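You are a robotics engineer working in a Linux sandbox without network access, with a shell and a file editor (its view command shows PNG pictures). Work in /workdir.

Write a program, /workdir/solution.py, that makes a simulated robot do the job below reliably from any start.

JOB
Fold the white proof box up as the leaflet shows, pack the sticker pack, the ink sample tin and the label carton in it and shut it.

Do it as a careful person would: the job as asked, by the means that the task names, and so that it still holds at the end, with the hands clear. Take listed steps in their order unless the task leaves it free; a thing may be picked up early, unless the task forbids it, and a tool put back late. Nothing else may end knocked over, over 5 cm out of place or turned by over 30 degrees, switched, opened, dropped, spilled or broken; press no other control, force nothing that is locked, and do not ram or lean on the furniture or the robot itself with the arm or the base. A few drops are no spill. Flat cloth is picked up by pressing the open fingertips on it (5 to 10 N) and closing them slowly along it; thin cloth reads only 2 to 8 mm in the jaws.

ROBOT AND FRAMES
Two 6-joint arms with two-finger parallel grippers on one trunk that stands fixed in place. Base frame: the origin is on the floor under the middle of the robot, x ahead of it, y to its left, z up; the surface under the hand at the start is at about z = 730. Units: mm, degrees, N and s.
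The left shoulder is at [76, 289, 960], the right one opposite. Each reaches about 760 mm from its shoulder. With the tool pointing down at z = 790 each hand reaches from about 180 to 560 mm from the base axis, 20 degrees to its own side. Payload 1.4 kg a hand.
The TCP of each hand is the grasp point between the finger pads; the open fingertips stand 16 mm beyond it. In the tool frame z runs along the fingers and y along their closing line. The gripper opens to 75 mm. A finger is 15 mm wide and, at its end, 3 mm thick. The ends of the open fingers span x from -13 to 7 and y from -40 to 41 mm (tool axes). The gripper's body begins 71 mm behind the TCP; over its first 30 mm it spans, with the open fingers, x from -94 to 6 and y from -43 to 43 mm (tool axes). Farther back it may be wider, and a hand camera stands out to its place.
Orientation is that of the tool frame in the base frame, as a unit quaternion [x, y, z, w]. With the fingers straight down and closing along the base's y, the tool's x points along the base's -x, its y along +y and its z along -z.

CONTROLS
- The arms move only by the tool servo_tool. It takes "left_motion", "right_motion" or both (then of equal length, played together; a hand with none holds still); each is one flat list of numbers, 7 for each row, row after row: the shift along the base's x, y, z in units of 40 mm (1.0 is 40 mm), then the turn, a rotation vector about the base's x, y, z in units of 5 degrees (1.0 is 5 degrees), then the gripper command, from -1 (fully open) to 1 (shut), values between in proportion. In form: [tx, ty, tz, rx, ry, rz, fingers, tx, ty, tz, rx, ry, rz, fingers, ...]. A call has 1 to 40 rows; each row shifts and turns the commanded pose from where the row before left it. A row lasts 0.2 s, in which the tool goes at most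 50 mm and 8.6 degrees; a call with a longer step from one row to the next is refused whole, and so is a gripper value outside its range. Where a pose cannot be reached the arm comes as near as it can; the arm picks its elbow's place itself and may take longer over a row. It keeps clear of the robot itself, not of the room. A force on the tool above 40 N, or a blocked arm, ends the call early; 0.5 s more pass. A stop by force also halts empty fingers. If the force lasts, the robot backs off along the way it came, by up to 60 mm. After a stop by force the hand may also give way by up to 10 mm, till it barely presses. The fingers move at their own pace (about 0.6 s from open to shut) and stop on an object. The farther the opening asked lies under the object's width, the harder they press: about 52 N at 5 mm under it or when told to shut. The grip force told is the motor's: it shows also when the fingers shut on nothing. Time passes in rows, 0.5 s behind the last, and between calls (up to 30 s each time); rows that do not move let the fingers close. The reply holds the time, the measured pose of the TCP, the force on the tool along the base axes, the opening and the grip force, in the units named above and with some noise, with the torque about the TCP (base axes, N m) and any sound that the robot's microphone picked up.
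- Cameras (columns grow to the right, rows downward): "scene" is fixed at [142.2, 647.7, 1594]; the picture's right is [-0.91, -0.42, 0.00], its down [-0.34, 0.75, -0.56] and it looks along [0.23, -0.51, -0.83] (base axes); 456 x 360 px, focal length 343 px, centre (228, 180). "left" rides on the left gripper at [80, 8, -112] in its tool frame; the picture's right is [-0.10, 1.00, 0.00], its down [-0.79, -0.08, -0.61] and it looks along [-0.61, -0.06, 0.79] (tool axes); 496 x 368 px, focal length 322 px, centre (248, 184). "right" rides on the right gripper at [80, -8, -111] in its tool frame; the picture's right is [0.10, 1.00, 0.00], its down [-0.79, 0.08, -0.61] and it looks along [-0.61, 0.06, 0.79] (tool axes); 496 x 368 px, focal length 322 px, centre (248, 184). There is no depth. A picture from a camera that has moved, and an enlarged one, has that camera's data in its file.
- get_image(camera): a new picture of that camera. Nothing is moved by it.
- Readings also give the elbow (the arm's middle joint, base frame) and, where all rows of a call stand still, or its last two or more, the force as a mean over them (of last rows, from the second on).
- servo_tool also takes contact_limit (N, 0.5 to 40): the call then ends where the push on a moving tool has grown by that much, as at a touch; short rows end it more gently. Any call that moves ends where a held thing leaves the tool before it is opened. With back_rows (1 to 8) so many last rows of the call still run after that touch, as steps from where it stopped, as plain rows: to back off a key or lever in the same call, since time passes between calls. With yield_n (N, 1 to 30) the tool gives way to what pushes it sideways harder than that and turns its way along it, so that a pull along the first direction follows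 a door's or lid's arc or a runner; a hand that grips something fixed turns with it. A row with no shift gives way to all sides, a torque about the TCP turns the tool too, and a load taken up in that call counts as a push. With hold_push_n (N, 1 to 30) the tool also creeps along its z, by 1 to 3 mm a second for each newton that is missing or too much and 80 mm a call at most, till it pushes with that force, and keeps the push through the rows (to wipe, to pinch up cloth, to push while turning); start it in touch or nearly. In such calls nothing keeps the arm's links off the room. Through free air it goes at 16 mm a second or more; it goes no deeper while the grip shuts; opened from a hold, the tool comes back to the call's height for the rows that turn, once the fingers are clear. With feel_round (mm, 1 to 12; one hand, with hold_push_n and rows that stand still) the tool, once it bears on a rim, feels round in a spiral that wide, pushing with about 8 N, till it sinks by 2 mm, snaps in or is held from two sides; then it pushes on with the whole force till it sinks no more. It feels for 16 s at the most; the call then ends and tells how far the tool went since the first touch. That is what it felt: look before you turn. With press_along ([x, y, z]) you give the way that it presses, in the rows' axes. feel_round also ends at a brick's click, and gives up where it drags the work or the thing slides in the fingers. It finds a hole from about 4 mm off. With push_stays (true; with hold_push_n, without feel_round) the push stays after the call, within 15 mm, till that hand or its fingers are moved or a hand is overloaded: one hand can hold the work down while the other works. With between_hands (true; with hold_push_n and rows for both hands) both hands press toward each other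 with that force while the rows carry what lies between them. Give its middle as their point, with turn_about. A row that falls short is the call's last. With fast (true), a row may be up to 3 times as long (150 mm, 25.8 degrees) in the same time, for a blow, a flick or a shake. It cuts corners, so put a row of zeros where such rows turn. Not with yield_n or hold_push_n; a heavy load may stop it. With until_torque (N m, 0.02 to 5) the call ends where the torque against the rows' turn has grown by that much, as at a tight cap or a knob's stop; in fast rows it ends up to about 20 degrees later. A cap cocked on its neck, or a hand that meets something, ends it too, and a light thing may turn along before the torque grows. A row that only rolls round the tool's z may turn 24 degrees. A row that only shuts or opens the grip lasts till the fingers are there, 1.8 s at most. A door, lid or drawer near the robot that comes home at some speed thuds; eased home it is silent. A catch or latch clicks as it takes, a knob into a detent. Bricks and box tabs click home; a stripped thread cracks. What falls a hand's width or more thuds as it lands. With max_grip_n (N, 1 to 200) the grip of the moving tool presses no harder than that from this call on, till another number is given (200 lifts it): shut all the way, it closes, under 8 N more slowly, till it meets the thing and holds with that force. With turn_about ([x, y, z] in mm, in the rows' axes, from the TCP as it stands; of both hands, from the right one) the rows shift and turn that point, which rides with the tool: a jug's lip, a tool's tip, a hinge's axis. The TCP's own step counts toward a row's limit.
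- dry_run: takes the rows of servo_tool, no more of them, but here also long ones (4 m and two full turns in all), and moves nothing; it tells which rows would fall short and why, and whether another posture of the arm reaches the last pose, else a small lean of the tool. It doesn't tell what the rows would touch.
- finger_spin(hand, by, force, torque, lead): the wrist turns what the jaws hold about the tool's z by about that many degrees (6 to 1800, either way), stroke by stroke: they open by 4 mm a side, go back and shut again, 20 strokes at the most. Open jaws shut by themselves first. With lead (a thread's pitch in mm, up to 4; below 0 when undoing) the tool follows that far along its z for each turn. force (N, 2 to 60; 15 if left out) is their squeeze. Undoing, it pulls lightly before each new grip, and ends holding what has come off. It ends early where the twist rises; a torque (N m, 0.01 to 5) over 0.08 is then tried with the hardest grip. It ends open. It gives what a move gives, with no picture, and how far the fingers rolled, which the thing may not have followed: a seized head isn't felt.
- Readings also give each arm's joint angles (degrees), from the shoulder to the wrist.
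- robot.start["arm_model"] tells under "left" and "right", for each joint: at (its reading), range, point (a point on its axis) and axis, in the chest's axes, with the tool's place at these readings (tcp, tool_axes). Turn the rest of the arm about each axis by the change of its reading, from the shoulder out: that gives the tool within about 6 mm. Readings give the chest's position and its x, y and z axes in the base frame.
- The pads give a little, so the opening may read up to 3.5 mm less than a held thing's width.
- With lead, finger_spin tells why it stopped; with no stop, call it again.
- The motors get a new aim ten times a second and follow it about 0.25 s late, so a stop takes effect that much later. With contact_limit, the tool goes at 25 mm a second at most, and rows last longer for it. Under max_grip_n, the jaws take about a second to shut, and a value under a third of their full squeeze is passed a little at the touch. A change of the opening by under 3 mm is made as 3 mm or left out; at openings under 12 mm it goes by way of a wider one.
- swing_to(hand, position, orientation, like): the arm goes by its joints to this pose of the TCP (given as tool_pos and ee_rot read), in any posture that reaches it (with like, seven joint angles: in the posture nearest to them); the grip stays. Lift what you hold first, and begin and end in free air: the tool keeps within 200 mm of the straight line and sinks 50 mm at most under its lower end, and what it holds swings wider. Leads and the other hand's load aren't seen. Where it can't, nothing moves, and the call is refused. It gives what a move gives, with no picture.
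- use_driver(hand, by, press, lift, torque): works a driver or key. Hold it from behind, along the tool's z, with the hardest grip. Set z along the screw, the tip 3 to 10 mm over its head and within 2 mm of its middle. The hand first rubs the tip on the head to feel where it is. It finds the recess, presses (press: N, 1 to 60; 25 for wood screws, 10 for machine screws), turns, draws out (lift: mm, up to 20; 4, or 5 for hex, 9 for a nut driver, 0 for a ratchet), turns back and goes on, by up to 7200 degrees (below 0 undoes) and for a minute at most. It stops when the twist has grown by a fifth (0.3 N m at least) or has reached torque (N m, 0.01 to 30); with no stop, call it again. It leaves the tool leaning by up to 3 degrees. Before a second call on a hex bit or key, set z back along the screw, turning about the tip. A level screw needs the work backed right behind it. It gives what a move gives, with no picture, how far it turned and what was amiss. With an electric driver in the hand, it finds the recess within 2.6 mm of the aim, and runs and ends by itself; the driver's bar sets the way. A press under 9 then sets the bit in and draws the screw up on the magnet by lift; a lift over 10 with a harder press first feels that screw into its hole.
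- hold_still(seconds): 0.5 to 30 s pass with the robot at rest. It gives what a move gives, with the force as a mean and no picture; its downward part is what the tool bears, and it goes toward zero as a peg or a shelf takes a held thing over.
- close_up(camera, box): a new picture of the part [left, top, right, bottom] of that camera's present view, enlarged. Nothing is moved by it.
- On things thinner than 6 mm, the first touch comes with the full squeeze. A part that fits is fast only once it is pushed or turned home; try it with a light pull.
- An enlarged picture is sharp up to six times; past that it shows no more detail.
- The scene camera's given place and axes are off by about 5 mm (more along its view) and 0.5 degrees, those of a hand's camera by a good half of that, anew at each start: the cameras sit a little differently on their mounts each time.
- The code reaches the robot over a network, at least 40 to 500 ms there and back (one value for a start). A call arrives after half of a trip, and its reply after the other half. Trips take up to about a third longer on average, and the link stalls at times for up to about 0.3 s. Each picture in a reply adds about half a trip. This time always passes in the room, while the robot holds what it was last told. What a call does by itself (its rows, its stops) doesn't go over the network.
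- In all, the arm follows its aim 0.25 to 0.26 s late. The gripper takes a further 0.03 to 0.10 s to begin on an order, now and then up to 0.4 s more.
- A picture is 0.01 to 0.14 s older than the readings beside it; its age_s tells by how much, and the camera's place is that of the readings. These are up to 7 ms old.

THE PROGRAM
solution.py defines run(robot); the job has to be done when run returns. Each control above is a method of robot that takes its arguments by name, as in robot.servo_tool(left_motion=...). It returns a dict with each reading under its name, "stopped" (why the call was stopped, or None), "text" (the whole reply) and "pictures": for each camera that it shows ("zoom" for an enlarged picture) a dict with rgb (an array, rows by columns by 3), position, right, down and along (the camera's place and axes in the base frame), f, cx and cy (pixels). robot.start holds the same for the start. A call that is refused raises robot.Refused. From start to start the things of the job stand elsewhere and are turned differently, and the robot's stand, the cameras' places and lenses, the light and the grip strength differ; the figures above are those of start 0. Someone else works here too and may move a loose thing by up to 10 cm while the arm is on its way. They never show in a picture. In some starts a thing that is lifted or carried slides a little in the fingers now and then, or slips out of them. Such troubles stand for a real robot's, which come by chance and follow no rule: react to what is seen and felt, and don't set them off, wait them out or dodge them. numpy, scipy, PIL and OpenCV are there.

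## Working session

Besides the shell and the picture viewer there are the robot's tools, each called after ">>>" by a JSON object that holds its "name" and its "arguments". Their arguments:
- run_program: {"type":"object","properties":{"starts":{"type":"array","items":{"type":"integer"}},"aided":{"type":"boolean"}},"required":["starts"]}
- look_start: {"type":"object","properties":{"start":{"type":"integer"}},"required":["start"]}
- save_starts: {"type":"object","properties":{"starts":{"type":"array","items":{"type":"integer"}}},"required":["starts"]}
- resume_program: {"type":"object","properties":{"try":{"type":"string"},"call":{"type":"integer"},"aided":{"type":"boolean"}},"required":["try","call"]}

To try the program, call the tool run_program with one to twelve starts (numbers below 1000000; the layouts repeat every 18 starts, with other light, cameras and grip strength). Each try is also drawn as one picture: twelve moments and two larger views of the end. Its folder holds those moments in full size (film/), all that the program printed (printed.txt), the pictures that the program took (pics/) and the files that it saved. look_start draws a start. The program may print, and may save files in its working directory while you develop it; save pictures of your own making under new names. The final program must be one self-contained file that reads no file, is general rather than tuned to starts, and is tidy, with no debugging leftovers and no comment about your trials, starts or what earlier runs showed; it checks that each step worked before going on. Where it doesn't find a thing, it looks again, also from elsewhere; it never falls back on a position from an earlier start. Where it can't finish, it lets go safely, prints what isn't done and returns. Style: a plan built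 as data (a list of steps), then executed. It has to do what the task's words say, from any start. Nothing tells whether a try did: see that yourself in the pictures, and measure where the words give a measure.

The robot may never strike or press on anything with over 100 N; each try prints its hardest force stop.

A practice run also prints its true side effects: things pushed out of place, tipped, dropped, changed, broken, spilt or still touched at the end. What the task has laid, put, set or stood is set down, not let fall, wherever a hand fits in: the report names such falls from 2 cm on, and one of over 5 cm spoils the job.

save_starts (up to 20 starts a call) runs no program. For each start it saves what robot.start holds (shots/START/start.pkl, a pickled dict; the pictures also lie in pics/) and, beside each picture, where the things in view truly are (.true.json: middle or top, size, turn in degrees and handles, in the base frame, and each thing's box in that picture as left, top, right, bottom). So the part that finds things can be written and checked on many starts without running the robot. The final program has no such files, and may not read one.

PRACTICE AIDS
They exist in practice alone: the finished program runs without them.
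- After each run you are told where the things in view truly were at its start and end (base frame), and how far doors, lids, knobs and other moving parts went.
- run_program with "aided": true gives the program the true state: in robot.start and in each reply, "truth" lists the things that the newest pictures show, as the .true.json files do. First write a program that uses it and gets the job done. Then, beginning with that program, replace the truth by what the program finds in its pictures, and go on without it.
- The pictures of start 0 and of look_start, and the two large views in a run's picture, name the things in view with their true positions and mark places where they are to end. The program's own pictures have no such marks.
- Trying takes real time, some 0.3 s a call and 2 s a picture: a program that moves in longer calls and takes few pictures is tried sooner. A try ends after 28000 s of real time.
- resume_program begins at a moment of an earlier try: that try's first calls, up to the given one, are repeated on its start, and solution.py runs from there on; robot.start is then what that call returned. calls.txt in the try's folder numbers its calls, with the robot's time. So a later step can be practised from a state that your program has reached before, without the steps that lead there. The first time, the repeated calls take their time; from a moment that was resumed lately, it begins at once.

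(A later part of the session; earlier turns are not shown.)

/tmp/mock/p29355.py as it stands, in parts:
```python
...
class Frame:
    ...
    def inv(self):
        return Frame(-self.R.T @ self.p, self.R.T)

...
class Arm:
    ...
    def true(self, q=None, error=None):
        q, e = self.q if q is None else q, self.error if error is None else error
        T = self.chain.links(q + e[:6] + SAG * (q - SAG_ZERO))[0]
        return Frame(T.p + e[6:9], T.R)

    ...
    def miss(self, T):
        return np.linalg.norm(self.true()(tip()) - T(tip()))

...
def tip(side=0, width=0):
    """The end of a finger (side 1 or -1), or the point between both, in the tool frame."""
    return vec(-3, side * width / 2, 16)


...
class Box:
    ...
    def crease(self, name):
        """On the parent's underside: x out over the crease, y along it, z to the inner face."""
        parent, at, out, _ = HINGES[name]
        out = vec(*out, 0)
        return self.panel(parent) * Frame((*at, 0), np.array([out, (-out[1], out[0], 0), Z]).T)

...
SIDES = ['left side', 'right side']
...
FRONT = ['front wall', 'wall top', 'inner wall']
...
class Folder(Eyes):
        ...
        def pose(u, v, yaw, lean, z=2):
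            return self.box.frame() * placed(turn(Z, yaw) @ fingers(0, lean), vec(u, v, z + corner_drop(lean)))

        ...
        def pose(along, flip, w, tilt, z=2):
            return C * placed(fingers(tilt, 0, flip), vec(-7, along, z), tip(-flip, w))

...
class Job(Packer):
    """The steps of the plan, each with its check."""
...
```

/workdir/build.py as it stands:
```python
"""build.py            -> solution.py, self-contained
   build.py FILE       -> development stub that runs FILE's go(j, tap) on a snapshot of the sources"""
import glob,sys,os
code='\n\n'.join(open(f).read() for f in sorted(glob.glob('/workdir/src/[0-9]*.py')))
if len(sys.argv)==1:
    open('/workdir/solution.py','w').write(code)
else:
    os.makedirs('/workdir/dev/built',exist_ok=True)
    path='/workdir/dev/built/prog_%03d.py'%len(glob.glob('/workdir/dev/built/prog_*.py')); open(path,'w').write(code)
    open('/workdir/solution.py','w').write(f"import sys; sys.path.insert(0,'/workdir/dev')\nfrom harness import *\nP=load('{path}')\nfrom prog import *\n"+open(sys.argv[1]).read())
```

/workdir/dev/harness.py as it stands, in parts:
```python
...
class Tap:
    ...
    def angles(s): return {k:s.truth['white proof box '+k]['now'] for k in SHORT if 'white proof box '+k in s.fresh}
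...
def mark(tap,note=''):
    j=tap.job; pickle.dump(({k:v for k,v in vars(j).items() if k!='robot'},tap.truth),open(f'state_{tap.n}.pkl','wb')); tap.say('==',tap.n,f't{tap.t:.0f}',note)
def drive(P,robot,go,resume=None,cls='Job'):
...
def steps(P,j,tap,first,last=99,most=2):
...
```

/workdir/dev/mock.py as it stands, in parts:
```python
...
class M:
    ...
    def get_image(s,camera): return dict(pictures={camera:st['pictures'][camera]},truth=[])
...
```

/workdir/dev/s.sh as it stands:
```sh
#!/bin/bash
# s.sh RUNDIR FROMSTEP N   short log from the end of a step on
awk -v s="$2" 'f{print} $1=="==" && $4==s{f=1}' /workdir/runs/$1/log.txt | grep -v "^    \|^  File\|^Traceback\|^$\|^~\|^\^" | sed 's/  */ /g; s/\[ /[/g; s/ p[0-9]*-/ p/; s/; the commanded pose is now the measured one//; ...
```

```bash
cd /workdir; cat > dev/x_front2.py <<'E'
def run(robot): drive(P,robot,go)
def go(j,tap):
    settle,advance=Job.settle,Job.advance_front
    def note(j,what):
        tap.get_image(camera='right'); A=tap.angles(); e=tap.pose(); C=j.box.crease('front wall').inv(); r=j.right
        e='' if e is None else 'e%.0f,%.0f,%.0f'%tuple(e+j.gauge-j.box.pose)
        a,b=sorted((C(r.true()(tip(s,r.opening)))[[0,2]] for s in(1,-1)),key=lambda p:p[0])
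        tap.say(f'# {what} {a[0]:.0f},{a[1]:.0f}/{b[0]:.0f},{b[1]:.0f} {e}',*('%.0f'%A.get(k,np.nan) for k in('front wall','wall top','inner wall','left side','right side','left front ear','right front ear')))
    def settle2(j,arm,*p,**k):
        settle(j,arm,*p,**k)
        if k.get('gain')==.5 and sys._getframe(2).f_code.co_name=='roll_front': note(j,f'm{arm.miss(p[0]):.0f}')
    def advance2(j):
        mark(tap,'advance'); tap.count=vars(tap).get('count',0)+1
        if tap.count>3: raise RuntimeError('enough')
        advance(j); tap.say('# AFTER',tap.last,*('%.0f'%j.box.angle[k] for k in FRONT+SIDES))
    Job.settle,Job.advance_front=settle2,advance2
    steps(P,j,tap,0,5,0)
E
python3 build.py dev/x_front2.py
```

```text
(no output)
```

>>> {"name": "run_program", "arguments": {"starts": [220,191,200,218], "aided": true}}

```text
start 220: the program ran to its end; ended at 1475 s after 752 calls; force stops 2, the hardest at 40 N; side effects: none; picture: runs/118_start220/film.png
truly, at the start (base frame, mm): white proof box middle [451.0, 147.0, 731.0], turned -10.0 degrees; sticker pack middle [724.0, -247.0, 749.0], turned 71.0 degrees; white proof box inside top [451.0, 149.0, 733.0], turned -10.0 degrees; ink sample tin middle [645.0, -210.0, 753.0], turned 68.0 degrees; label carton middle [558.0, -185.0, 752.0], turned 64.0 degrees; white proof box left side middle [336.0, 167.0, 731.0], turned to 0.0 degrees (shut 90.0, open 0.0); white proof box left back ear middle [355.0, 277.0, 731.0], turned to 0.0 degrees (shut 90.0, open 0.0); white proof box left front ear middle [317.0, 56.0, 731.0], turned to -0.0 degrees (shut 90.0, open 0.0); white proof box back wall middle [470.0, 257.0, 731.0], turned to -0.0 degrees (shut 90.0, open 0.0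); white proof box front wall middle [432.0, 37.0, 731.0], turned to -0.0 degrees (shut 90.0, open 0.0); white proof box wall top middle [427.0, 9.0, 731.0], turned to -0.0 degrees (shut 90.0, open 0.0); white proof box inner wall middle [422.0, -19.0, 731.0], turned to -0.0 degrees (shut 90.0, open 0.0); white proof box right side middle [566.0, 127.0, 731.0], turned to 0.0 degrees (shut 90.0, open 0.0); white proof box left lid wing middle [384.0, 384.0, 731.0], turned to 0.0 degrees (shut 90.0, open 0.0); white proof box lid middle [489.0, 362.0, 731.0], turned to 0.0 degrees (shut 90.0, open 0.0); white proof box right back ear middle [585.0, 236.0, 731.0], turned to 0.0 degrees (shut 90.0, open 0.0)
truly, at the end (base frame, mm): white proof box middle [414.0, 205.0, 732.0], turned -17.0 degrees; sticker pack middle [724.0, -247.0, 749.0], turned 71.0 degrees; white proof box inside top [414.0, 207.0, 733.0], turned -17.0 degrees; ink sample tin middle [645.0, -210.0, 753.0], turned 68.0 degrees; label carton middle [558.0, -185.0, 752.0], turned 64.0 degrees; white proof box left lid wing middle [378.0, 448.0, 732.0], turned to 0.5 degrees (shut 90.0, open 0.0); white proof box left back ear middle [377.0, 304.0, 757.0], turned to 89.6 degrees (shut 90.0, open 0.0); white proof box lid middle [479.0, 413.0, 731.0], turned to 0.0 degrees (shut 90.0, open 0.0); white proof box lid flap middle [509.0, 511.0, 732.0], turned to 0.1 degrees (shut 90.0, open 0.0); white proof box back wall middle [447.0, 312.0, 732.0], turned to -0.0 degrees (shut 90.0, open 0.0); white proof box left side middle [326.0, 232.0, 757.0], turned to 88.8 degrees (shut 90.0, open 0.0); white proof box right back ear middle [500.0, 266.0, 757.0], turned to 88.3 degrees (shut 90.0, open 0.0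); white proof box right lid wing middle [581.0, 385.0, 732.0], turned to 0.2 degrees (shut 90.0, open 0.0); white proof box left front ear middle [329.0, 144.0, 757.0], turned to 89.6 degrees (shut 90.0, open 0.0); white proof box wall top middle [389.0, 125.0, 782.0], turned to 80.9 degrees (shut 90.0, open 0.0); white proof box inner wall middle [390.0, 129.0, 758.0], turned to 98.1 degrees (shut 90.0, open 0.0)
truly, parts that move: white proof box left side turns from 90 (shut) to 0 (open) degrees: 0 at the start, 0 to 138.3 on the way, 88.8 at the end; white proof box left back ear turns from 90 (shut) to 0 (open) degrees: 0 at the start, -7.7 to 157 on the way, 89.6 at the end; white proof box left front ear turns from 90 (shut) to 0 (open) degrees: -0 at the start, -7.7 to 151.6 on the way, 89.6 at the end; white proof box back wall turns from 90 (shut) to 0 (open) degrees: -0 at the start, -2.5 to 0.6 on the way, -0 at the end; white proof box front wall turns from 90 (shut) to 0 (open) degrees: -0 at the start, -0.5 to 92 on the way, 89.5 at the end; white proof box wall top turns from 90 (shut) to 0 (open) degrees: -0 at the start, -1.5 to 80.9 on the way, 80.9 at the end; white proof box inner wall turns from 90 (shut) to 0 (open) degrees: -0 at the start, -0 to 127.7 on the way, 98.1 at the end; white proof box right side turns from 90 (shut) to 0 (open) degrees: 0 at the start, 0 to 143 on the way, 88.8 at the end

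start 191: the program ran to its end; ended at 1342 s after 706 calls; force stops 1, the hardest at 40 N; side effects: none; picture: runs/118_start191/film.png
truly, at the start (base frame, mm): white proof box middle [343.0, 19.0, 731.0], turned 6.0 degrees; sticker pack middle [424.0, -231.0, 749.0], turned -158.0 degrees; white proof box inside top [343.0, 20.0, 733.0], turned 6.0 degrees; ink sample tin middle [447.0, -316.0, 753.0], turned -161.0 degrees; label carton middle [485.0, -399.0, 752.0], turned -165.0 degrees; white proof box left side middle [227.0, 7.0, 731.0], turned to 0.0 degrees (shut 90.0, open 0.0); white proof box left back ear middle [216.0, 117.0, 731.0], turned to 0.0 degrees (shut 90.0, open 0.0); white proof box back wall middle [331.0, 130.0, 731.0], turned to -0.0 degrees (shut 90.0, open 0.0); white proof box left front ear middle [239.0, -105.0, 731.0], turned to -0.0 degrees (shut 90.0, open 0.0); white proof box front wall middle [354.0, -93.0, 731.0], turned to -0.0 degrees (shut 90.0, open 0.0); white proof box wall top middle [357.0, -121.0, 731.0], turned to -0.0 degrees (shut 90.0, open 0.0); white proof box right side middle [459.0, 31.0, 731.0], turned to 0.0 degrees (shut 90.0, open 0.0); white proof box inner wall middle [360.0, -149.0, 731.0], turned to -0.0 degrees (shut 90.0, open 0.0); white proof box right back ear middle [447.0, 141.0, 731.0], turned to 0.0 degrees (shut 90.0, open 0.0); white proof box left lid wing middle [214.0, 228.0, 731.0], turned to 0.0 degrees (shut 90.0, open 0.0); white proof box lid middle [320.0, 236.0, 731.0], turned to 0.0 degrees (shut 90.0, open 0.0)
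truly, at the end (base frame, mm): white proof box middle [467.0, 177.0, 732.0], turned -21.0 degrees; sticker pack middle [424.0, -231.0, 749.0], turned -158.0 degrees; white proof box inside top [468.0, 179.0, 733.0], turned -21.0 degrees; ink sample tin middle [447.0, -316.0, 753.0], turned -161.0 degrees; label carton middle [485.0, -399.0, 752.0], turned -165.0 degrees; white proof box inner wall middle [433.0, 90.0, 785.0], turned to 72.5 degrees (shut 90.0, open 0.0); white proof box left side middle [379.0, 211.0, 756.0], turned to 83.0 degrees (shut 90.0, open 0.0); white proof box left front ear middle [376.0, 123.0, 760.0], turned to 90.6 degrees (shut 90.0, open 0.0); white proof box left back ear middle [434.0, 279.0, 760.0], turned to 89.7 degrees (shut 90.0, open 0.0); white proof box wall top middle [425.0, 68.0, 775.0], turned to 37.3 degrees (shut 90.0, open 0.0); white proof box front wall middle [430.0, 82.0, 751.0], turned to 52.4 degrees (shut 90.0, open 0.0); proofs board middle [454.0, -319.0, 737.0], turned -161.0 degrees; white proof box right side middle [554.0, 144.0, 757.0], turned to 86.8 degrees (shut 90.0, open 0.0); white proof box right back ear middle [557.0, 232.0, 758.0], turned to 89.0 degrees (shut 90.0, open 0.0); white proof box back wall middle [507.0, 281.0, 731.0], turned to -0.0 degrees (shut 90.0, open 0.0); white proof box left lid wing middle [447.0, 422.0, 732.0], turned to 0.1 degrees (shut 90.0, open 0.0)
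truly, parts that move: white proof box left side turns from 90 (shut) to 0 (open) degrees: 0 at the start, 0 to 138.9 on the way, 83 at the end; white proof box left back ear turns from 90 (shut) to 0 (open) degrees: 0 at the start, -6.6 to 157.7 on the way, 89.7 at the end; white proof box back wall turns from 90 (shut) to 0 (open) degrees: -0 at the start, -1.6 to 1.4 on the way, -0 at the end; white proof box left front ear turns from 90 (shut) to 0 (open) degrees: -0 at the start, -6.4 to 151.4 on the way, 90.6 at the end; white proof box front wall turns from 90 (shut) to 0 (open) degrees: -0 at the start, -3.5 to 90.9 on the way, 52.4 at the end; white proof box wall top turns from 90 (shut) to 0 (open) degrees: -0 at the start, -0.2 to 71.5 on the way, 37.3 at the end; white proof box right side turns from 90 (shut) to 0 (open) degrees: 0 at the start, 0 to 144.9 on the way, 86.8 at the end; white proof box inner wall turns from 90 (shut) to 0 (open) degrees: -0 at the start, -0 to 123.3 on the way, 72.5 at the end

start 200: the program ran to its end; ended at 1087 s after 645 calls; force stops 2, the hardest at 40 N; side effects: none; picture: runs/118_start200/film.png
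truly, at the start (base frame, mm): white proof box middle [322.0, 91.0, 731.0], turned -19.0 degrees; sticker pack middle [495.0, -217.0, 749.0], turned 105.0 degrees; white proof box inside top [323.0, 93.0, 733.0], turned -19.0 degrees; ink sample tin middle [408.0, -229.0, 753.0], turned 102.0 degrees; label carton middle [322.0, -256.0, 752.0], turned 98.0 degrees; proofs board middle [404.0, -235.0, 737.0], turned 102.0 degrees; white proof box right side middle [432.0, 52.0, 731.0], turned to 0.0 degrees (shut 90.0, open 0.0); white proof box front wall middle [285.0, -14.0, 731.0], turned to -0.0 degrees (shut 90.0, open 0.0); white proof box back wall middle [360.0, 197.0, 731.0], turned to -0.0 degrees (shut 90.0, open 0.0); white proof box left side middle [212.0, 130.0, 731.0], turned to 0.0 degrees (shut 90.0, open 0.0); white proof box wall top middle [276.0, -41.0, 731.0], turned to -0.0 degrees (shut 90.0, open 0.0); white proof box right front ear middle [395.0, -54.0, 731.0], turned to -0.0 degrees (shut 90.0, open 0.0); white proof box right back ear middle [469.0, 157.0, 731.0], turned to 0.0 degrees (shut 90.0, open 0.0); white proof box inner wall middle [266.0, -67.0, 731.0], turned to -0.0 degrees (shut 90.0, open 0.0); white proof box left back ear middle [250.0, 235.0, 731.0], turned to 0.0 degrees (shut 90.0, open 0.0); white proof box lid middle [395.0, 297.0, 731.0], turned to 0.0 degrees (shut 90.0, open 0.0)
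truly, at the end (base frame, mm): white proof box middle [397.0, 126.0, 731.0], turned -21.0 degrees; sticker pack middle [495.0, -217.0, 749.0], turned 105.0 degrees; white proof box inside top [397.0, 128.0, 733.0], turned -21.0 degrees; ink sample tin middle [408.0, -229.0, 753.0], turned 102.0 degrees; label carton middle [322.0, -256.0, 752.0], turned 98.0 degrees; white proof box left side middle [305.0, 162.0, 756.0], turned to 74.7 degrees (shut 90.0, open 0.0); white proof box back wall middle [437.0, 230.0, 731.0], turned to -0.0 degrees (shut 90.0, open 0.0); white proof box left lid wing middle [378.0, 371.0, 732.0], turned to 0.2 degrees (shut 90.0, open 0.0); white proof box left front ear middle [264.0, 57.0, 756.0], turned to 0.1 degrees (shut 90.0, open 0.0); white proof box lid middle [476.0, 329.0, 731.0], turned to 0.0 degrees (shut 90.0, open 0.0); proofs board middle [404.0, -235.0, 737.0], turned 102.0 degrees; white proof box right back ear middle [525.0, 195.0, 756.0], turned to 0.7 degrees (shut 90.0, open 0.0); white proof box right side middle [485.0, 92.0, 756.0], turned to 82.8 degrees (shut 90.0, open 0.0); white proof box front wall middle [356.0, 22.0, 732.0], turned to 0.0 degrees (shut 90.0, open 0.0); white proof box wall top middle [345.0, -4.0, 732.0], turned to -0.0 degrees (shut 90.0, open 0.0); white proof box right lid wing middle [577.0, 294.0, 732.0], turned to 0.3 degrees (shut 90.0, open 0.0)
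truly, parts that move: white proof box right side turns from 90 (shut) to 0 (open) degrees: 0 at the start, 0 to 140.6 on the way, 82.8 at the end; white proof box front wall turns from 90 (shut) to 0 (open) degrees: -0 at the start, -0 to 0.1 on the way, 0 at the end; white proof box back wall turns from 90 (shut) to 0 (open) degrees: -0 at the start, -0.1 to 0.2 on the way, -0 at the end; white proof box left side turns from 90 (shut) to 0 (open) degrees: 0 at the start, 0 to 126.3 on the way, 74.7 at the end; white proof box wall top turns from 90 (shut) to 0 (open) degrees: -0 at the start, -0 to -0 on the way, -0 at the end; white proof box right front ear turns from 90 (shut) to 0 (open) degrees: -0 at the start, -12.6 to 0.8 on the way, 0.7 at the end; white proof box right back ear turns from 90 (shut) to 0 (open) degrees: 0 at the start, -12.6 to 0.8 on the way, 0.7 at the end; white proof box inner wall turns from 90 (shut) to 0 (open) degrees: -0 at the start, -0 to -0 on the way, -0 at the end

start 218: the program ran to its end; ended at 1694 s after 881 calls; force stops 0; side effects: none; picture: runs/118_start218/film.png
truly, at the start (base frame, mm): white proof box middle [322.0, 91.0, 731.0], turned -19.0 degrees; sticker pack middle [495.0, -217.0, 749.0], turned 105.0 degrees; white proof box inside top [323.0, 93.0, 733.0], turned -19.0 degrees; ink sample tin middle [408.0, -229.0, 753.0], turned 102.0 degrees; label carton middle [322.0, -256.0, 752.0], turned 98.0 degrees; proofs board middle [404.0, -235.0, 737.0], turned 102.0 degrees; white proof box front wall middle [285.0, -14.0, 731.0], turned to -0.0 degrees (shut 90.0, open 0.0); white proof box wall top middle [276.0, -41.0, 731.0], turned to -0.0 degrees (shut 90.0, open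 0.0); white proof box left side middle [212.0, 130.0, 731.0], turned to 0.0 degrees (shut 90.0, open 0.0); white proof box left front ear middle [175.0, 24.0, 731.0], turned to -0.0 degrees (shut 90.0, open 0.0); white proof box inner wall middle [266.0, -67.0, 731.0], turned to -0.0 degrees (shut 90.0, open 0.0); white proof box right side middle [432.0, 52.0, 731.0], turned to 0.0 degrees (shut 90.0, open 0.0); white proof box right front ear middle [395.0, -54.0, 731.0], turned to -0.0 degrees (shut 90.0, open 0.0); white proof box back wall middle [360.0, 197.0, 731.0], turned to -0.0 degrees (shut 90.0, open 0.0); white proof box left back ear middle [250.0, 235.0, 731.0], turned to 0.0 degrees (shut 90.0, open 0.0); white proof box right back ear middle [469.0, 157.0, 731.0], turned to 0.0 degrees (shut 90.0, open 0.0)
truly, at the end (base frame, mm): white proof box middle [419.0, 140.0, 732.0], turned -21.0 degrees; sticker pack middle [495.0, -217.0, 749.0], turned 105.0 degrees; white proof box inside top [419.0, 141.0, 733.0], turned -21.0 degrees; ink sample tin middle [408.0, -229.0, 753.0], turned 102.0 degrees; label carton middle [322.0, -256.0, 752.0], turned 98.0 degrees; proofs board middle [404.0, -235.0, 737.0], turned 102.0 degrees; white proof box left front ear middle [322.0, 103.0, 764.0], turned to 120.6 degrees (shut 90.0, open 0.0); white proof box wall top middle [382.0, 42.0, 778.0], turned to 89.3 degrees (shut 90.0, open 0.0); white proof box left side middle [324.0, 175.0, 755.0], turned to 68.0 degrees (shut 90.0, open 0.0); white proof box inner wall middle [387.0, 54.0, 757.0], turned to 90.8 degrees (shut 90.0, open 0.0); white proof box front wall middle [385.0, 49.0, 754.0], turned to 65.1 degrees (shut 90.0, open 0.0); white proof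 box left back ear middle [378.0, 244.0, 765.0], turned to 88.6 degrees (shut 90.0, open 0.0); white proof box right front ear middle [467.0, 48.0, 764.0], turned to 120.6 degrees (shut 90.0, open 0.0); white proof box right side middle [513.0, 104.0, 755.0], turned to 68.0 degrees (shut 90.0, open 0.0); white proof box right back ear middle [518.0, 192.0, 765.0], turned to 88.0 degrees (shut 90.0, open 0.0); white proof box back wall middle [458.0, 244.0, 732.0], turned to 0.0 degrees (shut 90.0, open 0.0)
truly, parts that move: white proof box front wall turns from 90 (shut) to 0 (open) degrees: -0 at the start, -0.8 to 111.5 on the way, 65.1 at the end; white proof box wall top turns from 90 (shut) to 0 (open) degrees: -0 at the start, -0.3 to 98 on the way, 89.3 at the end; white proof box left side turns from 90 (shut) to 0 (open) degrees: 0 at the start, 0 to 137.4 on the way, 68 at the end; white proof box left front ear turns from 90 (shut) to 0 (open) degrees: -0 at the start, -6 to 170.8 on the way, 120.6 at the end; white proof box inner wall turns from 90 (shut) to 0 (open) degrees: -0 at the start, -0 to 113.2 on the way, 90.8 at the end; white proof box right side turns from 90 (shut) to 0 (open) degrees: 0 at the start, 0 to 139.9 on the way, 68 at the end; white proof box right front ear turns from 90 (shut) to 0 (open) degrees: -0 at the start, -8.6 to 170.9 on the way, 120.6 at the end; white proof box back wall turns from 90 (shut) to 0 (open) degrees: -0 at the start, -1 to 0.2 on the way, 0 at the end
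```

```bash
cd /workdir; cp dev/old/solution_116.py solution.py; for s in 220 191 218; do echo "=== $s"; W=110 bash dev/s.sh 118_start$s 3 90 | tr '\n' '|' | sed 's/| */|/g; s/|# /|/g'; echo; done; echo; echo === 200; W=130 bash dev/s.sh 118_start200 1 50
```

```text
=== 220
== 543 advance|ratchet[-15,-1,46] p74 [444 185 -13.1] s0 IW=12(16)|ratchet[-15,-1,35] p76 [444 187 -13.5] s0 IW=27(28)|route hold 2/2 [444 187 -13.5] -> [420 200 -15.] 9s|carry[0,0,1,0] p77 [411 199 -15.3] s0.87|lift_front[0,-1] p79 [413 207 -17 ] s0 FW=53(51)|AFTER lift_front[0,-1] 53 1 26 84 83|== 640 advance|m1 37,74/85,39 e-1,1,0 53 1 29 82 85 91 90|m2 19,82/67,47 e-1,1,0 66 1 29 82 85 91 90|m5 -1,86/47,50 e-1,1,0 78 2 31 82 85 91 90|m5 -15,79/29,48 e-1,1,0 89 3 31 82 85 91 90|m8 -24,75/25,41 e-1,1,0 90 7 41 82 85 91 90|m10 -32,67/18,33 e-1,1,0 92 13 53 82 84 100 104|m7 -37,59/11,29 e-1,1,0 92 13 70 82 84 103 109|m2 -43,52/6,31 e-1,1,0 92 12 86 82 84 100 105|m4 -41,45/4,35 e-1,1,0 91 11 98 82 84 94 96|m6 -37,36/3,36 e-1,1,0 90 12 112 83 84 91 91|m8 -30,31/2,32 e0,3,0 90 9 121 84 84 90 90|m15 -19,34/3,35 e0,-5,-1 90 16 127 86 86 90 90|!! 700 roll_front<advance_front (right hand):  40 N|roll_front[20,1] p92 [410 207 -16.8] s0 LS=93(88)|!! 735 press_top<advance_front heard: click, click|press_top[78,270,0,30] p94 [412 207 -16.7] s0 WT=89(81) IW=89(98)|AFTER press_top[78,270,0,30] 90 89 89 89 89|== 751 4 roll the front wall over the ears and lock it|end 752 t1475|
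=== 191
== 398 advance|ratchet[-15,-1,46] p60 [453 144 -23 ] s0 IW=21(18)|lift_front[0,-1] p62 [446 162 -21.2] s0 FW=51(50)|AFTER lift_front[0,-1] 51 2 20 84 88|== 458 advance|m1 42,70/90,35 e1,1,0 55 1 20 83 87 90 88|m0 24,78/73,43 e1,1,0 68 1 20 83 87 90 88|m4 4,85/52,49 e1,1,0 82 2 21 83 87 90 89|m4 -9,79/33,49 e1,1,0 90 3 22 83 87 90 90|m7 -13,77/32,46 e1,1,0 90 7 27 83 87 91 90|m9 -23,75/27,42 e1,1,0 91 12 36 83 86 92 93|m2 -35,74/13,39 e1,1,0 91 21 40 83 86 94 99|m3 -40,62/8,31 e1,1,0 91 30 47 83 86 94 99|m2 -43,52/6,32 e1,1,0 91 44 50 83 86 95 98|m6 -43,47/3,37 e1,1,0 91 47 56 83 86 95 92|m4 -34,35/6,35 e1,1,0 91 47 77 84 86 93 92|m5 -26,29/6,30 e1,1,0 88 48 92 85 86 89 89|m20 -29,34/-7,34 e6,7,0 89 40 108 86 86 90 90|!! 519 roll_front<advance_front (right hand):  40 N|roll_front[20,1] p76 [451 165 -21.1] s0 RS=87(88)|press_top[78,270,0,30] p78 [451 173 -21 ] s0 LS=84(83) FW=54(52) WT=38(41) IW=83(72)|AFTER press_top[78,270,0,30] 54 38 83 84 87|== 652 advance|m6 -14,56/34,20 e1,1,0 54 40 73 83 87 90 88|m5 -24,52/29,23 e1,1,0 64 41 75 87 87 104 88|m4 -27,46/31,31 e1,1,0 67 42 79 92 90 107 91|m13 -27,44/16,42 e1,1,0 71 26 94 92 89 107 90|m18 -25,43/11,45 e1,1,0 76 22 96 92 88 108 90|m23 -21,43/6,45 e1,1,0 81 17 101 92 87 109 89|!! 692 travel<park right hand out of reach, approached as far as the arm can: row 1 (row 1: joint 4 at its en|roll_front[20,1] p86 [452 173 -21 ] s0 IW=79(72)|AFTER roll_front[20,1] 55 36 79 83 87|== 706 advance|4, in drive|RuntimeError: enough|end 706 t1342|
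=== 218
== 654 advance|ratchet[-15,-1,46] p88 [409 118 -17.1] s0 RS=81(79) IW=21(21)|lift_front[0,-1] p90 [407 122 -17.6] s0 LS=67(67) RS=72(71) FW=59(57)|AFTER lift_front[0,-1] 59 1 22 67 72|== 714 advance|m6 29,82/77,46 e-0,-0,-0 63 1 23 67 71 91 90|m7 12,86/60,50 e-0,-0,-0 75 1 23 67 71 91 90|m3 2,82/51,47 e-0,-0,-0 83 2 23 67 71 91 90|m6 -11,78/32,48 e-0,-0,-0 92 3 24 67 71 95 95|m5 -15,81/31,48 e-0,-0,-0 93 3 25 67 71 98 99|m7 -25,77/24,43 e-0,-0,-0 97 7 31 67 70 108 114|m6 -34,70/15,36 e-0,0,-0 101 11 38 66 69 123 130|m2 -40,65/8,34 e-0,0,-0 104 13 43 65 68 138 145|m3 -43,57/5,36 e-0,0,0 107 20 50 64 65 145 148|m9 -46,51/-0,40 e-0,0,0 110 25 52 62 62 155 155|m6 -39,31/1,31 e-0,0,0 111 59 61 60 60 170 170|m1 -25,26/7,28 e-0,0,0 88 96 60 63 65 164 164|m6 -13,25/9,27 e1,4,-0 77 95 77 64 65 147 148|roll_front[30,-1] p109 [405 132 -19.5] s0 LS=66(67) RS=68(68) FW=61(56) WT=39(51) IW=82(67) LFE=90(129) RFE=9|AFTER roll_front[30,-1] 61 39 82 66 68|== 809 advance|m3 -17,51/34,19 e-0,0,-0 56 52 67 67 68 130 131|m5 -20,41/36,19 e-0,0,-0 56 60 75 67 68 136 137|m11 -22,32/37,21 e-0,0,-0 56 65 82 67 68 138 139|m9 -28,30/14,29 e-0,0,-0 71 64 82 67 68 151 152|m3 -26,29/5,30 e-0,0,-0 83 64 85 67 68 160 160|m6 -16,26/6,27 e-0,0,-0 83 70 96 67 68 155 155|roll_front[20,1] p116 [401 133 -20.1] s0 LS=87(68) RS=90(68) WT=59(72) IW=123(109) LFE=90(147) RFE=91(125)|!! 857 press_top<advance_front heard: click, click|PRINT Once more, since the box is not to be made out|== 881 trouble|ile "/workdir/dev/harness.py", line 104, in drive|RuntimeError: enough|end 881 t1693|

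=== 200
 route ratchet 3/3 [283 138 -12.8] -> [380 140 -22.5] 7s
 carry[1,0,1,0] p51 [390 135 -22.8] s0.95
 ratchet[-20,1,40] p53 [387 134 -23.2] s0 LS=21(21)
 ratchet[-20,1,40] p55 [383 136 -23.6] s0 LS=37(36)
 ratchet[-20,1,40] p57 [384 134 -23.3] s0.82
 ratchet[-40,1,40] p59 [385 133 -23.4] s0.82
 ratchet[0,1,40] p61 [385 133 -23 ] s0.82
 ratchet[0,1,46] p63 [386 133 -23 ] s0 LW=5(0)
 ratchet[20,1,46] p65 [389 131 -22.4] s0 LW=4(0)
 ratchet[-20,1,46] p67 [391 130 -22.2] s0 LW=5(0)
 ratchet[20,1,40] p69 [391 129 -22.2] s0 LW=5(0)
 !! 494 ratchet<fold_up (left hand):  40 N
 ratchet[40,1,46] p71 [394 126 -22.1] s0 LW=5(0)
 ratchet[-40,-1,46] p73 [392 127 -22.3] s0 LS=43(42) LW=5(0)
 ratchet[-40,-1,46] p75 [392 127 -22.3] s0 LW=5(0)
 ratchet[-40,1,46] p77 [391 126 -22.5] s0 LW=5(0)
 ratchet[0,1,40] p79 [392 125 -21.8] s0 LW=5(0)
 ratchet[-20,-1,46] p81 [391 127 -21.8] s0 LW=5(0)
 ratchet[-20,1,40] p83 [391 126 -21.6] s0 LW=5(0)
 roll[0,1,128] p85 [382 126 -21.1] s0 LS=76(75) LW=5(0)
 lay[0,1] p87 [383 126 -21.1] s0 LW=5(0)
PRINT Once more, since the left side does not stay up
== 645 trouble
ile "/workdir/dev/harness.py", line 104, in drive
RuntimeError: enough
end 645 t1087
```

```bash
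cd /workdir; for s in 218 220 191; do echo "=== $s"; W=100 bash dev/s.sh 118_start$s 0 60 | sed '/ advance/,$d' | tr '\n' '|' | sed 's/| */|/g; s/|# /|/g'; echo; done; sed -n 1,60p src/3_box.py
```

```text
=== 218
 ratchet[40,-1,52] p29 [308 93 -18.5] s0.96|ratchet[20,1,46] p31 [308 94 -18.3] s0 RS=8(8)|ratchet[40,1,46] p33 [295 100 -18.1] s0 RS=27(28)|ratchet[0,-1,46] p35 [283 107 -17 ] s0 RS=42(47)|route ratchet 3/3 [283 107 -17 ] -> [300 100 -17.] 0s|slide[30,0] p36 [293 103 -16.9] s0 RS=43(47)|ratchet[40,-1,46] p38 [282 110 -16.6] s0 RS=47(51)|route roll 2/2 [282 110 -16.6] -> [300 120 -16.6] 0s|slide[30,0] p39 [294 114 -16.1] s0.88|roll[40,-1,134] p41 [294 113 -15.9] s0 RS=78(80)|lay[40,-1] p43 [285 120 -15.9] s0 RS=81(83)|route lay 1/1 [285 120 -15.9] -> [300 120 -15.] 0s|carry[1,0,1,0] p44 [311 116 -15.1] s0.95|lay[20,-1] p46 [301 122 -15.1] s0.92|== 287 1 stand the right side up|route ratchet 3/3 [301 122 -15.1] -> [380 140 -22.5] 6s|carry[1,0,1,0] p47 [389 138 -22.2] s0.96|ratchet[-20,1,40] p49 [386 140 -22.5] s0 LS=21(21)|ratchet[-20,1,40] p51 [387 141 -23.1] s0 LS=38(38)|ratchet[0,1,40] p53 [387 141 -23.1] s0.81|ratchet[-20,1,40] p55 [388 139 -22.6] s0.80|ratchet[-40,1,40] p57 [390 138 -22.3] s0.80|ratchet[0,1,46] p59 [392 138 -22 ] s0 LW=4(0)|ratchet[20,1,40] p61 [390 139 -21.6] s0 LW=5(0)|ratchet[20,1,46] p63 [392 138 -21.5] s0 LW=5(0)|ratchet[-20,1,46] p65 [393 138 -21.2] s0 LW=5(0)|ratchet[-40,-1,46] p67 [393 138 -21.4] s0 LW=5(0)|ratchet[40,1,46] p69 [396 138 -21.8] s0 LS=49(48) LW=5(0)|roll[0,1,128] p71 [390 139 -21.3] s0 LS=75(74) LW=4(0)|lay[0,1] p73 [390 140 -21.3] s0 LS=79(77) LW=4(0)|lay[20,1] p75 [390 140 -21.3] s0 LS=83(81) LW=4(0)|== 540 2 stand the left side up|lay[20,1] p77 [393 139 -21.4] s0.88|route hold 4/4 [393 139 -21.4] -> [400 120 -15.]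 5s|carry[0,0,1,0] p78 [400 115 -15.1] s0.86|roll_ear[-1,0,84] p80 [402 113 -15.4] s0 LBE=88(89)|roll_ear[-1,0,88] p82 [401 116 -15.4] s0 RBE=88(88)|roll_ear[1,-10,88] p84 [403 113 -15.2] s0 LFE=91(90)|roll_ear[1,0,88] p86 [404 115 -15.1] s0 RFE=89(88)|== 654 3 turn the four ears in|
=== 220
 route ratchet 3/3 [447 151 -9.2] -> [380 160 -9.2] 2s|slide[0,0] p29 [395 160 -12.9] s0.97|route ratchet 3/3 [395 160 -12.9] -> [380 180 -12.9] 1s|slide[0,0] p30 [380 172 -14.2] s0.98|ratchet[0,1,52] p32 [376 174 -14.4] s0 RS=5(6)|!! 163 ratchet<fold_up (left hand): the arm was blocked (hand on something outside)|ratchet[0,1,52] p34 [372 175 -14.7] s0 RS=24(25)|!! 181 ratchet<fold_up (left hand):  40 N|ratchet[0,1,52] p36 [369 177 -14.9] s0.97|ratchet[-20,1,52] p38 [366 178 -15.4] s0 RS=53(51)|roll[0,-1,143] p40 [367 177 -15.1] s0 RS=83(85)|== 225 1 stand the right side up|route ratchet 3/3 [367 177 -15.1] -> [400 180 -15.] 0s|carry[1,0,1,0] p41 [412 177 -14.8] s0.95|ratchet[0,1,40] p43 [410 178 -15.4] s0 LS=2(0)|ratchet[-20,1,40] p45 [407 180 -15.7] s0.94|ratchet[0,1,46] p47 [406 181 -15.9] s0.94|ratchet[20,1,46] p49 [404 182 -16.1] s0.93|ratchet[-20,1,46] p51 [404 183 -16.3] s0 LS=7(5)|ratchet[-20,1,46] p53 [407 184 -16.2] s0 LS=25(24)|ratchet[20,1,40] p55 [408 185 -16.4] s0 LS=42(42)|ratchet[20,1,40] p57 [410 187 -16.4] s0 LS=57(56)|roll[0,1,131] p59 [409 184 -16.2] s0 LS=76(75)|lay[0,1] p61 [410 184 -16.1] s0 LS=83(82)|== 419 2 stand the left side up|lay[0,1] p63 [412 185 -16.2] s0.89|route hold 4/4 [412 185 -16.2] -> [420 180 -7.5] 9s|carry[0,0,1,0] p64 [424 174 -7.6] s0.88|roll_ear[-1,0,84] p66 [425 173 -8 ] s0 LBE=90(90)|roll_ear[-1,0,84] p68 [424 174 -8 ] s0 RBE=88(88)|roll_ear[1,0,84] p70 [425 172 -7.8] s0 LFE=91(91)|roll_ear[1,0,88] p72 [428 174 -7.8] s0 RFE=91(90)|== 543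 3 turn the four ears in|
=== 191
 ratchet[0,1,52] p30 [329 17 6.1] s0 RS=5(5)|ratchet[0,1,52] p32 [330 17 6.2] s0.95|ratchet[20,1,52] p34 [327 18 6.3] s0 RS=30(31)|ratchet[20,1,52] p36 [327 18 6.5] s0 RS=63(63)|roll[40,1,146] p38 [328 14 6.3] s0 RS=86(86) RFE=-0(-8) RBE=-1(-9)|== 204 1 stand the right side up|route ratchet 3/3 [328 14 6.3] -> [360 40 22.5] 2s|carry[1,0,1,0] p39 [362 47 22.2] s0 RFE=-0(-8) RBE=-1(-9)|ratchet[0,-1,52] p41 [361 47 22.3] s0 LS=6(6) RFE=-2(-8) RBE=-1(-9)|ratchet[0,-1,52] p43 [361 47 22.1] s0 LS=28(28) RFE=-3(-8) RBE=-1(-9)|ratchet[0,-1,52] p45 [359 47 21.8] s0 LS=62(62) RFE=-8(-8) RBE=-1(-9)|roll[20,-1,140] p47 [353 45 21.3] s0 LS=84(83) RBE=-1(-9)|== 284 2 stand the left side up|roll[20,-1,140] p49 [354 45 21.1] s0 RBE=-8(-9)|route hold 4/4 [354 45 21.1] -> [420 140 -15.] 102s|carry[1,0,1,-20] p50 [426 143 -14.9] s0.82|roll_ear[-1,0,84] p52 [426 143 -15 ] s0 LBE=88(88)|roll_ear[-1,0,88] p54 [426 144 -14.7] s0 RBE=89(89)|roll_ear[1,0,84] p56 [427 144 -15.2] s0 LFE=91(88)|roll_ear[1,0,88] p58 [435 139 -18.9] s0 RFE=89(86)|== 398 3 turn the four ears in|
# ---------------------------------------------------------------- the box

MID = 1.5
HINGES = {  # panel: parent, point of the crease in the flat blank, way out from it, length
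    'left side': (None, (-91.5, 0), (-1, 0), 48.6),
    'right side': (None, (91.5, 0), (1, 0), 48.6),
    'left front ear': ('left side', (-116, -83.2), (0, -1), 58.5),
    'right front ear': ('right side', (116, -83.2), (0, -1), 58.5),
    'left back ear': ('left side', (-116, 83.2), (0, 1), 56.8),
    'right back ear': ('right side', (116, 83.2), (0, 1), 56.8),
    'front wall': (None, (0, -86.6), (0, -1), 50.1),
    'wall top': ('front wall', (0, -136.7), (0, -1), 6.7),
    'inner wall': ('wall top', (0, -143.4), (0, -1), 46),
    'back wall': (None, (0, 86.5), (0, 1), 49.9),
    'lid': ('back wall', (0, 136.4), (0, 1), 163.1),
    'lid flap': ('lid', (0, 299.5), (0, 1), 40.7),
    'left lid wing': ('lid', (-86.8, 232), (-1, 0), 41.2),
    'right lid wing': ('lid', (86.8, 232), (1, 0), 41.2),
}
HALVES = {  # the right half of each panel's outline in the flat blank, or the whole of a right panel
    None: [(91.5, -86.6), (91.5, 86.5)],
    'side': [(91.5, -83.3), (140.1, -83.3), (140.1, 83.3), (91.5, 83.3)],
    'front ear': [(93.4, -83.2), (93.4, -141.7), (127.8, -141.7), (138.6, -121), (138.6, -83.2)],
    'back ear': [(138.6, 83.2), (138.6, 120), (128.3, 140), (93.4, 140), (93.4, 83.2)],
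    'front wall': [(91.4, -136.7), (91.4, -86.6)],
    'wall top': [(87.6, -143.4), (88, -136.7)],
    'inner wall': [(32.3, -189.4), (34, -192.6), (65, -192.6), (66.7, -189.4), (85, -189.4), (87.6, -143.4)],
    'back wall': [(91, 86.5), (91, 136.4)],
    'lid': [(86.8, 136.4), (86.8, 299.5)],
    'lid flap': [(82, 299.5), (69.3, 340.2)],
    'lid wing': [(86.8, 142), (95, 144.7), (103, 150.4), (113, 162), (121, 173.5), (128, 188), (128, 275.7), (86.8, 291.3)],
}


def outline(name):
    """A panel's corners, counter-clockwise."""
    if name in HALVES:
        half = np.array(HALVES[name])
        return np.r_[half, half[::-1] * (-1, 1)]
    side, kind = name.split(' ', 1)
    return np.array(HALVES[kind]) if side == 'right' else np.array(HALVES[kind])[::-1] * (-1, 1)


def along_edges(corners, step):
    return np.concatenate([np.linspace(a, b, 1 + int(np.linalg.norm(b - a) / step), endpoint=False)
                           for a, b in zip(corners, np.roll(corners, -1, 0))])


def lineage(name):
    """The creases that carry a panel."""
    return [] if name is None else [name, *lineage(HINGES[name][0])]


PANELS = [None, *HINGES]
CARRIES = np.array([[hinge in lineage(name) for hinge in HINGES] for name in PANELS])
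RIMS = {name: np.insert(along_edges(outline(name), 12), 2, MID, axis=1) for name in HINGES}
RIMS['lid'] = np.r_[RIMS['lid'], list(product(range(-60, 61, 30), range(165, 280, 28), [MID]))]


class Box:
```

```bash
cd /workdir && cmp solution.py dev/old/solution_116.py && echo same && python3 -m py_compile solution.py && wc -l solution.py && grep -n -i -E "truth|open\(|pickle|\.save\(|imwrite|start [0-9]|trial" solution.py | head -20
```

```text
same
2025 solution.py
527:        trial, score = box.moved(box.pose + (0, 0, yaw)), 0
529:            P, T, panel, signed = marks(trial, picture)
533:        rated += [(score[i], trial.pose + shifts[i]) for i in np.argsort(-score)[:keep]]
549:        total, trial = -.01 * abs(angles[0] - box.angle[names[0]]), box.bent(folds(angles))
551:            P, T, _, signed = marks(trial, picture)
```

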